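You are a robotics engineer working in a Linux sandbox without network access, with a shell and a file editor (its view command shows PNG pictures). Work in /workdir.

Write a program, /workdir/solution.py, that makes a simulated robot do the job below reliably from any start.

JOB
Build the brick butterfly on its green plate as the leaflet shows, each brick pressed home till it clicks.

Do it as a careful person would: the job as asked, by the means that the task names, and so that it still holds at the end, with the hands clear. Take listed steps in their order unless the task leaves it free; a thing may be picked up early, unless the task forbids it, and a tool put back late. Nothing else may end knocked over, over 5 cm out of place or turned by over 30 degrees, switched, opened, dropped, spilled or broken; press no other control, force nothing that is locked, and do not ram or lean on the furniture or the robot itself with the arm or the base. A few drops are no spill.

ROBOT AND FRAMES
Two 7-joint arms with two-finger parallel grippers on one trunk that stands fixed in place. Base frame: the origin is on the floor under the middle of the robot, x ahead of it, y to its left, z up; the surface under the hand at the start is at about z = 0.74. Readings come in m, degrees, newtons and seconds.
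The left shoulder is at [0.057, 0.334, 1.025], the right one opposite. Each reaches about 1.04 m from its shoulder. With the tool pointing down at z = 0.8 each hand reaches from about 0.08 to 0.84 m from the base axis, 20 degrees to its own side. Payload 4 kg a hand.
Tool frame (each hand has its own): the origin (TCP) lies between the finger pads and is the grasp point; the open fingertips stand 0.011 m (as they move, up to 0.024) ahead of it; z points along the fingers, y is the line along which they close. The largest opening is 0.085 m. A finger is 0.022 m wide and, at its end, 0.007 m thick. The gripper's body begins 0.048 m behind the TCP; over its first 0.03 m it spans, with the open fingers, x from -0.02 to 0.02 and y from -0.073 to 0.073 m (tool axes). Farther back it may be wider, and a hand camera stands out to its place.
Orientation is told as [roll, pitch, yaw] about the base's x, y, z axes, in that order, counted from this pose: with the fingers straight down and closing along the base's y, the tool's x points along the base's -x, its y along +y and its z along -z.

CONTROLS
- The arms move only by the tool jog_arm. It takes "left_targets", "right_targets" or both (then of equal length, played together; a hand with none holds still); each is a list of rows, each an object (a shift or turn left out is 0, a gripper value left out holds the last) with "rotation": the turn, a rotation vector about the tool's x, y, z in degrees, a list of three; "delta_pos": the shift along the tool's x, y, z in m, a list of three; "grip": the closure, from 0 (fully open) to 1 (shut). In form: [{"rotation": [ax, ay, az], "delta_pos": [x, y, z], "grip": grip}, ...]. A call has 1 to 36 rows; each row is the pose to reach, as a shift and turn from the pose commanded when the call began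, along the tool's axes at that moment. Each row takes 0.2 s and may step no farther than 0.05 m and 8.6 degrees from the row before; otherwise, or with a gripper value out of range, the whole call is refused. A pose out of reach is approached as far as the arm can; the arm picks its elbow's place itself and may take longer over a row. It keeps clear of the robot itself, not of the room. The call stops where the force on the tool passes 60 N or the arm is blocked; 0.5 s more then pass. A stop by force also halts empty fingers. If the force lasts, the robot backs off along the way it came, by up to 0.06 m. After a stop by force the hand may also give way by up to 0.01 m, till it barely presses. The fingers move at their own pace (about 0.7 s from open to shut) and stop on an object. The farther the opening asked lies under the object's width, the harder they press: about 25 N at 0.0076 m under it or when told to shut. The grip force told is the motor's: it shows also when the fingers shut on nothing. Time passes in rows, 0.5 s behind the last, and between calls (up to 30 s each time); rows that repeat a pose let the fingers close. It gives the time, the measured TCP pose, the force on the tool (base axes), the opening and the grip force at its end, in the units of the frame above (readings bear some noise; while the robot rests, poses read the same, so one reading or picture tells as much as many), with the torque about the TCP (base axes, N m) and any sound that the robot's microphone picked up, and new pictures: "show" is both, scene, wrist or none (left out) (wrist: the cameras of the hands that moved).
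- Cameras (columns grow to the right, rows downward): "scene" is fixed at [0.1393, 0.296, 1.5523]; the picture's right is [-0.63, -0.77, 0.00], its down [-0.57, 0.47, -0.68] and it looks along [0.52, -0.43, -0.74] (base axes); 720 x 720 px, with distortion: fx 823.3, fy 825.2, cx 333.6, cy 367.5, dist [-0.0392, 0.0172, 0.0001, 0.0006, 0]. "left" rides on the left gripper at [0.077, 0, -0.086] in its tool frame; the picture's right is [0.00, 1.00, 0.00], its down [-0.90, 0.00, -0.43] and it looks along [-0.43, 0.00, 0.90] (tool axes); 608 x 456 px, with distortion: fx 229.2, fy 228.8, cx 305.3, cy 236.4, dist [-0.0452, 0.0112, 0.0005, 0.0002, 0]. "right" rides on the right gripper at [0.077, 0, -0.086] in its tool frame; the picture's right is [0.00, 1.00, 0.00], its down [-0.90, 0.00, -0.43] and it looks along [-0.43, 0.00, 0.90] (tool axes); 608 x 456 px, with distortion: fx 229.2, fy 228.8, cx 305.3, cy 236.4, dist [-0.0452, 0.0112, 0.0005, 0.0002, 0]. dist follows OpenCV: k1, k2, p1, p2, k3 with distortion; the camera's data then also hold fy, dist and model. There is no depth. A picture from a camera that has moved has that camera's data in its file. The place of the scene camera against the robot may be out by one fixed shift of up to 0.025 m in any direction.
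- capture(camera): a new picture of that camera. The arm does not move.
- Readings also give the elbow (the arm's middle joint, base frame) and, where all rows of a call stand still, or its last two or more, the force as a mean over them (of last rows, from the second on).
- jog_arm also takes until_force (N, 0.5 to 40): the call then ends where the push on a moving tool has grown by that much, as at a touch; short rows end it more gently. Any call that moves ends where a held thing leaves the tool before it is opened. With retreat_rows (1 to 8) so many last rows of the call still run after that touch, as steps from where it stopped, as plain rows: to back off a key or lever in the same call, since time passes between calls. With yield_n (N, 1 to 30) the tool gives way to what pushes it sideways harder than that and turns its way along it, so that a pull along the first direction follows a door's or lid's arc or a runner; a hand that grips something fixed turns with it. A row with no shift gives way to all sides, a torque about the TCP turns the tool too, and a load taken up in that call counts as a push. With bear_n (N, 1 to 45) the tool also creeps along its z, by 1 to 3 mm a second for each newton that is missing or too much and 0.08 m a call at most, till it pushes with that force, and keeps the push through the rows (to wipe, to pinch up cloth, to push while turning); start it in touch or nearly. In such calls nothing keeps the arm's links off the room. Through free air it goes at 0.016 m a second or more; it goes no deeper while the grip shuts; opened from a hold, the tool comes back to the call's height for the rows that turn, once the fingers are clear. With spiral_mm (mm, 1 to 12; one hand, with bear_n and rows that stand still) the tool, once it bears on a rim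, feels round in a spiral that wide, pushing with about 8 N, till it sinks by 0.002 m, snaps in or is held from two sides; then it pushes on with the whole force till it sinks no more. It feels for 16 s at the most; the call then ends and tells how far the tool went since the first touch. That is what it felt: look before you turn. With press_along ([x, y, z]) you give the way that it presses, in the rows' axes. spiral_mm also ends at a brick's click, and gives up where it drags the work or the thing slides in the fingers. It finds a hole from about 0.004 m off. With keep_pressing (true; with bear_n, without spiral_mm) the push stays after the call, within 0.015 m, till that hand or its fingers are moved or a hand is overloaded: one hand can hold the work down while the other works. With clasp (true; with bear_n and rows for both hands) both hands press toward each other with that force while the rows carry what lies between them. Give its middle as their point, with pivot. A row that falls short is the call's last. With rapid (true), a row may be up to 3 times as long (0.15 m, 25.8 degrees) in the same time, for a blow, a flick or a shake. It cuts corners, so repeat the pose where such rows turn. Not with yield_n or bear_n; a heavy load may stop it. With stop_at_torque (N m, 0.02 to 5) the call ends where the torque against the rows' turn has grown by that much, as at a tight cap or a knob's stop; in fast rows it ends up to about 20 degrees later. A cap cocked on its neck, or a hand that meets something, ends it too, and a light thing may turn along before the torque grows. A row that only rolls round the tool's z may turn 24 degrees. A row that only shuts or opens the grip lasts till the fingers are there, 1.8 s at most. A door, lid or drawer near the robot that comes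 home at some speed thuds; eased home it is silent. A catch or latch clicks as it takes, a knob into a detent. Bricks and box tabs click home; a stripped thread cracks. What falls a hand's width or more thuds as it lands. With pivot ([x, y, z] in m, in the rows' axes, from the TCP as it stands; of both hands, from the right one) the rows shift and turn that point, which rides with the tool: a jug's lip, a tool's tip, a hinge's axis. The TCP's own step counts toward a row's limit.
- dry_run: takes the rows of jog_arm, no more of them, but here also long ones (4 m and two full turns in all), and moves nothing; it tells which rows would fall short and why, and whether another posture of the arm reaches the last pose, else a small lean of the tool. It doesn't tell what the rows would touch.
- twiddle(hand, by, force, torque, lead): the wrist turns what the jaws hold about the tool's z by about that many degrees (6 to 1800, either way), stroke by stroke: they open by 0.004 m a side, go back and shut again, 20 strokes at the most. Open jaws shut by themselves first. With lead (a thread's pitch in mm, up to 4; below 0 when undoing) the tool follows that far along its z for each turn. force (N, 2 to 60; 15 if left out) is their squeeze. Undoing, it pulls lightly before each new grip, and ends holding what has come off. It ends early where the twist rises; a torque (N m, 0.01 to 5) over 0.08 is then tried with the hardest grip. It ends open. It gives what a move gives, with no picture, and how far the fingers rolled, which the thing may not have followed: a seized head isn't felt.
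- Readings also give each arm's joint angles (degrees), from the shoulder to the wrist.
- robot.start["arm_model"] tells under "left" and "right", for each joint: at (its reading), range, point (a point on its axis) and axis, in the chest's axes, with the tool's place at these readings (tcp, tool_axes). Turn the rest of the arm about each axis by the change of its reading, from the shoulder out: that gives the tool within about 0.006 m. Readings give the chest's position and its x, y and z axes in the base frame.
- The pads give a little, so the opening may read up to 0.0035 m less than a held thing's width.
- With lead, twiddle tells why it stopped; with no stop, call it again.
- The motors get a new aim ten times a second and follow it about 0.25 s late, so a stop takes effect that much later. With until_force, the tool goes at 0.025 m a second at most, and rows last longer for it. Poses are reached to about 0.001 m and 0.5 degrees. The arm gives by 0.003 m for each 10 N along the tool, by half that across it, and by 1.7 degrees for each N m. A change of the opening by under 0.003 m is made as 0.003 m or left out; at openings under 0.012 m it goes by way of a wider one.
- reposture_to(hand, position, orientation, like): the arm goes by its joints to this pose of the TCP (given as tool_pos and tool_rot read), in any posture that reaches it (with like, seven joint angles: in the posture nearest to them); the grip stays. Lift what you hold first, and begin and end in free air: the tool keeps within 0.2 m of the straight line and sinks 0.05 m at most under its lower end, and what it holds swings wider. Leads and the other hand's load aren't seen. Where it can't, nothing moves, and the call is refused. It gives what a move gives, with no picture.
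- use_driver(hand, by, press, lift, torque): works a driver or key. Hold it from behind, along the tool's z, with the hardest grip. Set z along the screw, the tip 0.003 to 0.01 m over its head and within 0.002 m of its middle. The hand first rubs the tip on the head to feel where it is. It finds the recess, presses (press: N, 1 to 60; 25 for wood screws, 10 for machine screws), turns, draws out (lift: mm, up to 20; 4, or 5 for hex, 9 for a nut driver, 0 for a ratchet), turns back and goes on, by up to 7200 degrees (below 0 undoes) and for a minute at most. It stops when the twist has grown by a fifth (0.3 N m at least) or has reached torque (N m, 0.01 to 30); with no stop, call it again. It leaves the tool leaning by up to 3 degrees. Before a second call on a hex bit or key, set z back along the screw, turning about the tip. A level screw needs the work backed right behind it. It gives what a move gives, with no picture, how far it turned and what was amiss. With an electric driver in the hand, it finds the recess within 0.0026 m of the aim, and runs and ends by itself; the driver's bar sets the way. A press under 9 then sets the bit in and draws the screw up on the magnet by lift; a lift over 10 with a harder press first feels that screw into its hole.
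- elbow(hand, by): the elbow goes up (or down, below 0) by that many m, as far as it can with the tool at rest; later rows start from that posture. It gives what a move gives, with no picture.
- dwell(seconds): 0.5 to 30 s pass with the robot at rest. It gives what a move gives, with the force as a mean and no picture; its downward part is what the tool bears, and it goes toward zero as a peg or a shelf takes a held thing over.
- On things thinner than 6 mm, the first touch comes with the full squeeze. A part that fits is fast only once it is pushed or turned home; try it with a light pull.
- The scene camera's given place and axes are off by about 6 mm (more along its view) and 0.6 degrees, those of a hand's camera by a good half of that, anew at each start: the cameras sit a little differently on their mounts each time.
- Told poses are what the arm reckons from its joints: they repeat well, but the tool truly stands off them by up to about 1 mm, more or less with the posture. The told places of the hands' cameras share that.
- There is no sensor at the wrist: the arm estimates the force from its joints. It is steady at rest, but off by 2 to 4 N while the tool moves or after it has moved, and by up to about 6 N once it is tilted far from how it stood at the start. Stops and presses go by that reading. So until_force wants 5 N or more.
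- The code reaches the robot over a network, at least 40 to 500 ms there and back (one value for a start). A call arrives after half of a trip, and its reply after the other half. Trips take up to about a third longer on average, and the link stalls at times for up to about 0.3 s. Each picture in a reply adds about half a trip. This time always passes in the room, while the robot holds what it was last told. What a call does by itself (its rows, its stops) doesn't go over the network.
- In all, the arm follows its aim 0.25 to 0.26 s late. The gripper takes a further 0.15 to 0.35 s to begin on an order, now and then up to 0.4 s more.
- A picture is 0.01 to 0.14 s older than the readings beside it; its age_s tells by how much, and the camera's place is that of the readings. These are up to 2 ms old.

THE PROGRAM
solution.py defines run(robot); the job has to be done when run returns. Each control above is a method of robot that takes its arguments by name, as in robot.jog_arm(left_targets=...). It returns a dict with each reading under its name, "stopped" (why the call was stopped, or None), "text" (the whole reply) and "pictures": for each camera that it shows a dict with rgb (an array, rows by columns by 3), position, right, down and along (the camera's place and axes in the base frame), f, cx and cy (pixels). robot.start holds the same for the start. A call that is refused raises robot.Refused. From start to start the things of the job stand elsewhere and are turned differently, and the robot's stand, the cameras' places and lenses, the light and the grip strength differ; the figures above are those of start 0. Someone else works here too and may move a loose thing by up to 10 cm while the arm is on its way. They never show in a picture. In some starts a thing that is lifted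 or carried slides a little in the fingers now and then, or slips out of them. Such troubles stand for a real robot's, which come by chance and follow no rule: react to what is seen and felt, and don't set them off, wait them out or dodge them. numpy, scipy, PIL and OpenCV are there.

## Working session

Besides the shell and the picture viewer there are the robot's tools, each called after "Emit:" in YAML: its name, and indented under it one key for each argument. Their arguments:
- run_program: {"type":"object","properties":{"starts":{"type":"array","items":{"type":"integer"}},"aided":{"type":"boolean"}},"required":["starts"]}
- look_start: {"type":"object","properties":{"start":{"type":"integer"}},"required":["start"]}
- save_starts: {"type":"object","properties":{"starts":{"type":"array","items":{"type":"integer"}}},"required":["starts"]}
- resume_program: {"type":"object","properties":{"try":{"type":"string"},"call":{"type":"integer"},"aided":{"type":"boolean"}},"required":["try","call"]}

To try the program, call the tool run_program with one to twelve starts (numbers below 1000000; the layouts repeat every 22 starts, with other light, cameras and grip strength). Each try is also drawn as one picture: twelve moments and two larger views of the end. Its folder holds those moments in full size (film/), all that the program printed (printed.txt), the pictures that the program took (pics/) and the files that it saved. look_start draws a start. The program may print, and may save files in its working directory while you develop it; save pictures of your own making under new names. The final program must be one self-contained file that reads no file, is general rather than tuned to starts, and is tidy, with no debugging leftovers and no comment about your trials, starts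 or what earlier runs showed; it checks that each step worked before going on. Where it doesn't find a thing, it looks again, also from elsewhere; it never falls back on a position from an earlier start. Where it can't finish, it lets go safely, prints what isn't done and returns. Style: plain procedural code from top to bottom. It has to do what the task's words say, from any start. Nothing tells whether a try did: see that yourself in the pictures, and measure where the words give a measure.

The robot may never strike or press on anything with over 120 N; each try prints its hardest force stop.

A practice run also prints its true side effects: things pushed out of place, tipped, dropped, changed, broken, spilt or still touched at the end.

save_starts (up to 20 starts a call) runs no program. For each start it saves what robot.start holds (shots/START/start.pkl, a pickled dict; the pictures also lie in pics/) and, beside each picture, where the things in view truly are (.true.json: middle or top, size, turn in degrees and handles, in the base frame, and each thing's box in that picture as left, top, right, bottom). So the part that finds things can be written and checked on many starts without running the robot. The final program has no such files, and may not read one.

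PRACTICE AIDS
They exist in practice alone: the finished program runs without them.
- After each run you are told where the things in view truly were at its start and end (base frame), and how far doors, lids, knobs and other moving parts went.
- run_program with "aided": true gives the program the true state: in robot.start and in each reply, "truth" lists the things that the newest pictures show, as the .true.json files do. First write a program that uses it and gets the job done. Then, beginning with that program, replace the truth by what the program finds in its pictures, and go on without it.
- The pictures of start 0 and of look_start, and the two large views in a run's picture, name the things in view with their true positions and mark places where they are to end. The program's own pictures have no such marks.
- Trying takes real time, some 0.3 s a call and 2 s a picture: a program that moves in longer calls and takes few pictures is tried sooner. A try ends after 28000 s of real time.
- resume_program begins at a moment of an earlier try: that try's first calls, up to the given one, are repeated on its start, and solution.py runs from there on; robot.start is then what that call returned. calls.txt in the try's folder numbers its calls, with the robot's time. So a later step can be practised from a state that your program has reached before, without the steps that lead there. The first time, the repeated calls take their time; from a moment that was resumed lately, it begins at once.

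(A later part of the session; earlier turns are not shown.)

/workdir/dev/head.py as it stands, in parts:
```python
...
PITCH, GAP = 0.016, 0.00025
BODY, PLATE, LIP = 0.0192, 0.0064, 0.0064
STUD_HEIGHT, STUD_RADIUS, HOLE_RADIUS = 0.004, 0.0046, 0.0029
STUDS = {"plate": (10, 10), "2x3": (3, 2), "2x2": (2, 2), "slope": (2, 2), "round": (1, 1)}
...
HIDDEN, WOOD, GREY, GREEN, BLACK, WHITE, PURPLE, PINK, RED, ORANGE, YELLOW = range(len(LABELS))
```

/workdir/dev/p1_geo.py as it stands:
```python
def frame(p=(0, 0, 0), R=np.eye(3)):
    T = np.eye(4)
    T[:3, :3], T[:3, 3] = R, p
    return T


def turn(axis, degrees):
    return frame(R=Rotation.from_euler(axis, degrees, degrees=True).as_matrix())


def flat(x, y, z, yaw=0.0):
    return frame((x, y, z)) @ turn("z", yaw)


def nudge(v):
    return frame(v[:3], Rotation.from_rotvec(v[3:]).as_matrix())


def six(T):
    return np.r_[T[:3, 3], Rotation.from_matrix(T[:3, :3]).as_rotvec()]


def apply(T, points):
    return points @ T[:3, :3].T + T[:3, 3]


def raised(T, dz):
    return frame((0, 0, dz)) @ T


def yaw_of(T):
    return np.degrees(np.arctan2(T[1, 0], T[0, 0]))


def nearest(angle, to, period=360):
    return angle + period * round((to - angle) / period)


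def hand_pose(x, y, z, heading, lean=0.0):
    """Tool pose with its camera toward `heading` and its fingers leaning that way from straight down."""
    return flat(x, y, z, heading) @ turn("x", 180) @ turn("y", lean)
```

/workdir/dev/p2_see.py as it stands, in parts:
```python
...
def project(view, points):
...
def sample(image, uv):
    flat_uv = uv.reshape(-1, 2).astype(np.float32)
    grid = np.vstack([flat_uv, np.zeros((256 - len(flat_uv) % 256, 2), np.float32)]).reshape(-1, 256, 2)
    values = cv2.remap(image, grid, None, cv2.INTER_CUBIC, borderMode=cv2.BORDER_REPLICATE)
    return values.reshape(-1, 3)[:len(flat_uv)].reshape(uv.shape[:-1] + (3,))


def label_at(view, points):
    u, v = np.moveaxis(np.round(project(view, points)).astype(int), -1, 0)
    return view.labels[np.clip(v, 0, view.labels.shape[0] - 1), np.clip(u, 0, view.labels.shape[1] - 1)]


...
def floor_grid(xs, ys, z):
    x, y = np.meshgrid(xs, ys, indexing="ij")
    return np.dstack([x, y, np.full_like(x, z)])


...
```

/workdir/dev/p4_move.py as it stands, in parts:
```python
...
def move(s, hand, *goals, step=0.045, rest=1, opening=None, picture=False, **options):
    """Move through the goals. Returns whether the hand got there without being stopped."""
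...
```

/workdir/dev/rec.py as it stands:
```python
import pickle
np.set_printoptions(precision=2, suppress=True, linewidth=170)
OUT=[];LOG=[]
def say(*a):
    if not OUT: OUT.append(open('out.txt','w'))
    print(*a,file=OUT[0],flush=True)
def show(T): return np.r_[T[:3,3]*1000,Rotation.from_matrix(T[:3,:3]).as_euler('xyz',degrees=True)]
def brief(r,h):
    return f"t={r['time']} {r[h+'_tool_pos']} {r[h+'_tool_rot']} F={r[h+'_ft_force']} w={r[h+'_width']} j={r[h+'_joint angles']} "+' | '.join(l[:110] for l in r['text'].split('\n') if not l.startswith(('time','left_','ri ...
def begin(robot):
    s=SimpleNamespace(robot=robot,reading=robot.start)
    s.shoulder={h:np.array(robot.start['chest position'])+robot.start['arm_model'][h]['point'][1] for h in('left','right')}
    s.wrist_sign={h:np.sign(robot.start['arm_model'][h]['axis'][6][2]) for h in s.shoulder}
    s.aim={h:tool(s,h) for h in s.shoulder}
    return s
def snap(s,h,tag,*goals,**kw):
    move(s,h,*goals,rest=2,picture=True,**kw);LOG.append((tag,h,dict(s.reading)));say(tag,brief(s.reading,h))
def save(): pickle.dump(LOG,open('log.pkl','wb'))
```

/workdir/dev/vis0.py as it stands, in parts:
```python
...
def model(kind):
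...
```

View /workdir/v/a.png

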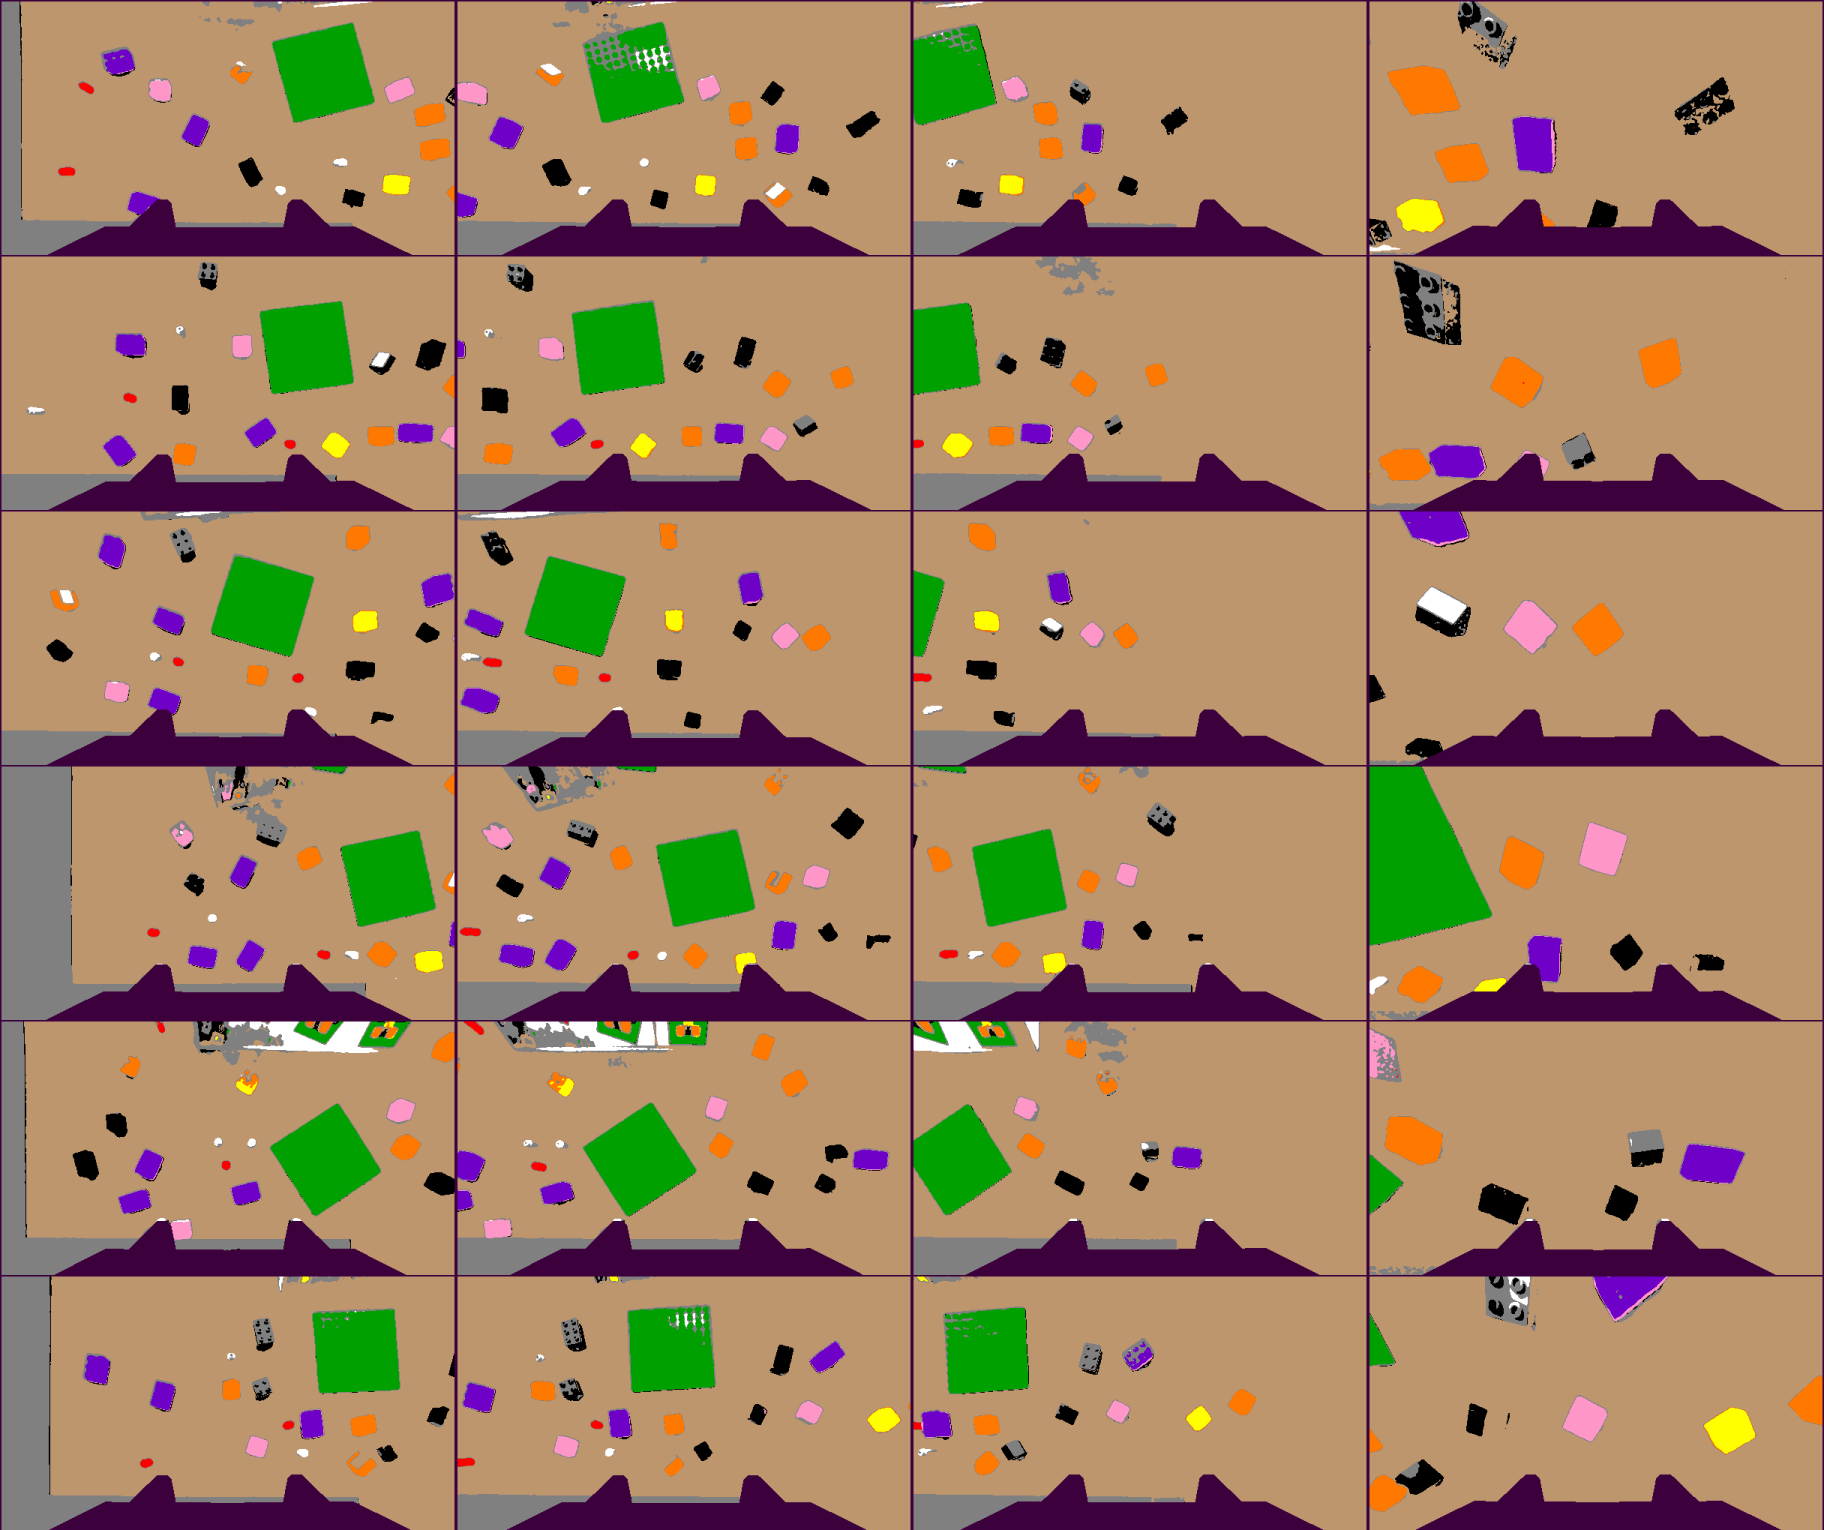

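```bash
cd /workdir/dev && cat > p3_fit.py <<'E'
def corners(kind):
    """Corners of a part's body, without its studs."""
    a, b = (n * PITCH / 2 - GAP for n in STUDS[kind])
    top = PLATE if kind == "plate" else BODY
    if kind == "round":
        return np.array([(a * np.cos(t), a * np.sin(t), z) for t in np.arange(16) * np.pi / 8 for z in (0, top)])
    side = [(-a, 0), (a, 0), (a, LIP), (0, top), (-a, top)] if kind == "slope" else [(-a, 0), (a, 0), (a, top), (-a, top)]
    return np.array([(x, y, z) for x, z in side for y in (-b, b)])


def stud_tops(kind):
    nx, ny = STUDS[kind]
    top = (PLATE if kind == "plate" else BODY) + STUD_HEIGHT
    return np.array([((i - (nx - 1) / 2) * PITCH, (j - (ny - 1) / 2) * PITCH, top)
                     for i in range(1 if kind == "slope" else nx) for j in range(ny)])


def circle(radius, count):
    t = np.arange(count) * 2 * np.pi / count
    return radius * np.c_[np.cos(t), np.sin(t), 0 * t]


@lru_cache(None)
def hull_points(kind):
    points = np.vstack([corners(kind)] + [top + circle(STUD_RADIUS, 8) for top in stud_tops(kind)])
    return points[ConvexHull(points).vertices]


@lru_cache(None)
def faces(kind):
    return np.unique(ConvexHull(corners(kind)).equations.round(6), axis=0)


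@lru_cache(None)
def edges(kind):
    """Short pieces of the edges that a picture may show: four points each, their direction, the normals of the
    faces that meet there, and whether it is the rim of a stud, which is brighter than what lies beside it."""
    pieces, planes, points = [], faces(kind), corners(kind)
    touching = np.abs(points @ planes[:, :3].T + planes[:, 3]) < 1e-5
    for i, j in zip(*np.triu_indices(len(planes), 1)):
        ends = points[touching[:, i] & touching[:, j]]
        if len(ends) == 2:
            length = norm(ends[1] - ends[0])
            along, count = (ends[1] - ends[0]) / length, 4 * max(1, round(length / 0.006))
            margin = min(0.0008, length / 8)
            line = ends[0] + np.outer(margin + (np.arange(count) + 0.5) / count * (length - 2 * margin), along)
            pieces += [(p, [along] * 4, (planes[i, :3], planes[j, :3]), False) for p in line.reshape(-1, 4, 3)]
    for top in stud_tops(kind):
        for arc in circle(1, 24).reshape(6, 4, 3):
            for radius, way in ((HOLE_RADIUS, 1), (STUD_RADIUS, -1)):
                pieces.append((top + radius * arc, way * np.cross([0, 0, 1], arc), [(0, 0, 1)] * 2, True))
    return [np.array(column) for column in zip(*pieces)]


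def unobstructed(view, points, parts):
    """Which points the camera sees past the fingers and past the parts, a list of (kind, pose)."""
    seen = label_at(view, points) != HIDDEN
    for kind, T in parts:
        planes, back = faces(kind), inv(T)
        start, eye = apply(back, points), apply(back, view.T[:3, 3])
        height = start @ planes[:, :3].T + planes[:, 3] + 0.0003
        rate = (eye - start) @ planes[:, :3].T + 1e-12
        enter = np.where(rate < 0, -height / rate, 0).max(1).clip(0)
        leave = np.where(rate > 0, -height / rate, 1).min(1).clip(None, 1)
        seen &= enter >= leave
    return seen


def visible_edges(view, parts, T, others=()):
    """The outline and stud rims that the camera sees of parts given in the frame T."""
    found = []
    for kind, local in parts:
        points, along, normals, rim = edges(kind)
        sight = apply(inv(T @ local), view.T[:3, 3]) - points.mean(1)
        facing = np.einsum("nk,njk->nj", sight / norm(sight, axis=1, keepdims=True), normals)
        keep = np.where(rim, facing[:, 0] > 0.2, facing[:, 0] * facing[:, 1] < 0)
        found.append((apply(local, points[keep]), along[keep] @ local[:3, :3].T, rim[keep]))
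    points, along, rim = (np.concatenate(column) for column in zip(*found))
    keep = unobstructed(view, apply(T, points.mean(1)), [(kind, T @ local) for kind, local in parts] + list(others))
    return points[keep], along[keep], rim[keep]


def across(view, model, T):
    """Where the edge points lie in the picture, and the directions across the edges there."""
    uv = project(view, apply(T, model[0]))
    along = project(view, apply(T, model[0] + 1e-4 * model[1])) - uv
    return uv, along[..., ::-1] * [-1, 1] / (norm(along, axis=-1, keepdims=True) + 1e-9)


def contrast(step, rim):
    return np.where(rim, step.sum(-1) / np.sqrt(3), norm(step, axis=-1))


def edge_contrast(view, model, T):
    uv, normal = across(view, model, T)
    return contrast((sample(view.image, uv + 0.8 * normal) - sample(view.image, uv - 0.8 * normal)).mean(1), model[2])


def edge_score(view, model, T):
    return np.tanh(edge_contrast(view, model, T) / 25).sum()


def best_of(view, model, poses):
    return max(poses, key=lambda T: edge_score(view, model, T))


def edge_offsets(view, model, uv, normal, span):
    """How far each piece of edge lies from where the picture shows it, and how clear it is there."""
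    steps = np.arange(-span - 1, span + 1.01, 0.5)
    profile = sample(view.image, uv[:, :, None] + normal[:, :, None] * steps[:, None]).mean(1)
    response = contrast(profile[:, 2:] - profile[:, :-2], model[2][:, None])
    before, middle, after, steps = response[:, :-2], response[:, 1:-1], response[:, 2:], steps[2:-2]
    peaks = np.where((middle >= before) & (middle > after), middle.clip(0), 0)
    k = np.arange(len(uv)), np.argmax(peaks * np.exp(-0.5 * (steps / span) ** 2), 1)
    offset = steps[k[1]] + 0.25 * (before[k] - after[k]) / np.minimum(before[k] - 2 * middle[k] + after[k], -1e-6)
    return np.where(peaks[k] > 0, offset, 0), peaks[k]


def fit(view, model, T, sigma, prior=None):
    """Refine a pose on the picture's edges; sigma tells how far it may plausibly lie from the prior, in its frame.
    Also returns the share of the edges that match."""
    prior = T if prior is None else prior
    x, sigma = six(inv(prior) @ T), np.array(sigma)
    if len(model[0]) < 10:
        return T, 0.0
    for span in (2.5, 2, 1.5, 1.5, 1.5, 1.5):
        uv, normal = across(view, model, prior @ nudge(x))
        offset, strength = edge_offsets(view, model, uv, normal, span)
        J = np.stack([((project(view, apply(prior @ nudge(x + e), model[0])) - uv) * normal).sum(-1).mean(1) / 1e-5
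                      for e in np.eye(6) * 1e-5], 1)
        trust, dx = strength ** 2 / (strength ** 2 + np.median(strength) ** 2 + 1) / 0.4 ** 2, np.zeros(6)
        for _ in range(6):
            weight = trust / (1 + (3 * (offset - J @ dx) / span) ** 2) ** 2
            dx = np.linalg.solve(J.T @ (J * weight[:, None]) + np.diag(sigma ** -2), J.T @ (weight * offset) - x / sigma ** 2)
        x = x + dx
    return prior @ nudge(x), np.mean((np.abs(offset - J @ dx) < 0.7) & (strength > 2))
E
cat > p5_survey.py <<'E'
def plan_view(views, xs, ys, z):
    """Labels on a level grid, each cell from the picture that sees it most nearly from above."""
    grid = floor_grid(xs, ys, z)
    labels = np.array([label_at(view, grid) for view in views])
    slant = np.array([norm(grid[..., :2] - view.T[:2, 3], axis=-1) for view in views])
    return grid, np.take_along_axis(labels, (slant + (labels == HIDDEN)).argmin(0)[None], 0)[0]


def patches(mask, bridge=1):
    numbers, count = ndimage.label(ndimage.binary_dilation(mask, iterations=bridge))
    numbers[~mask] = 0
    return [np.nonzero(numbers == k + 1) for k in range(count)]


def find_spots(s, views, grid, labels):
    """Patches of brick colour that are brick-sized, stand on the table and show in the same place from other sides."""
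    cell, spots = grid[1, 0, 0] - grid[0, 0, 0], []
    for colour in (PURPLE, PINK, YELLOW, ORANGE, RED, BLACK, WHITE):
        least, most = (0.6e-4, 6e-4) if colour in (RED, WHITE) else (2.5e-4, 50e-4)
        for cells in patches(ndimage.binary_opening(labels == colour, np.ones((2, 2)))):
            points = grid[cells]
            middle = (points.mean(0) + (points.min(0) + points.max(0)) / 2) / 2
            if not least < len(points) * cell ** 2 < most:
                continue
            if any(norm(middle[:2] - spot.at) < 0.022 for spot in spots):
                continue
            ring = middle + circle(norm(points - middle, axis=1).max() + 0.01, 40)
            votes, wood = [], []
            for view in views:
                seen = label_at(view, points)
                if norm(middle[:2] - view.T[:2, 3]) < 0.3 and np.mean(seen == HIDDEN) < 0.3:
                    votes.append(np.mean(np.isin(seen, (colour, GREY, WHITE) if colour != WHITE else colour)))
                    wood.append(np.mean(label_at(view, ring) == WOOD))
            if votes:
                spots.append(SimpleNamespace(colour=colour, at=middle[:2], kind=None, votes=np.array(votes), wood=np.array(wood), area=len(points) * cell ** 2))
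    return spots
E
cat head.py p1_geo.py p2_see.py p3_fit.py p4_move.py rec.py > ../solution.py && cat >> ../solution.py <<'E'
def run(robot):
    s=begin(robot)
    move(s,'right',hand_pose(.42,-.45,1.0,0))
    for x,y,l in ((.5,.08,20),(.68,.08,30),(.68,.3,30),(.5,.3,20)): snap(s,'left','survey',hand_pose(x,y,0.96,0,l))
    move(s,'left',hand_pose(.42,.45,1.0,0))
    for x,y,l in ((.5,-.55,20),(.68,-.55,30),(.68,-.34,30),(.68,-.13,30),(.5,-.13,20),(.5,-.34,20)): snap(s,'right','survey',hand_pose(x,y,0.96,0,l))
    save()
E
```

```text
(no output)
```

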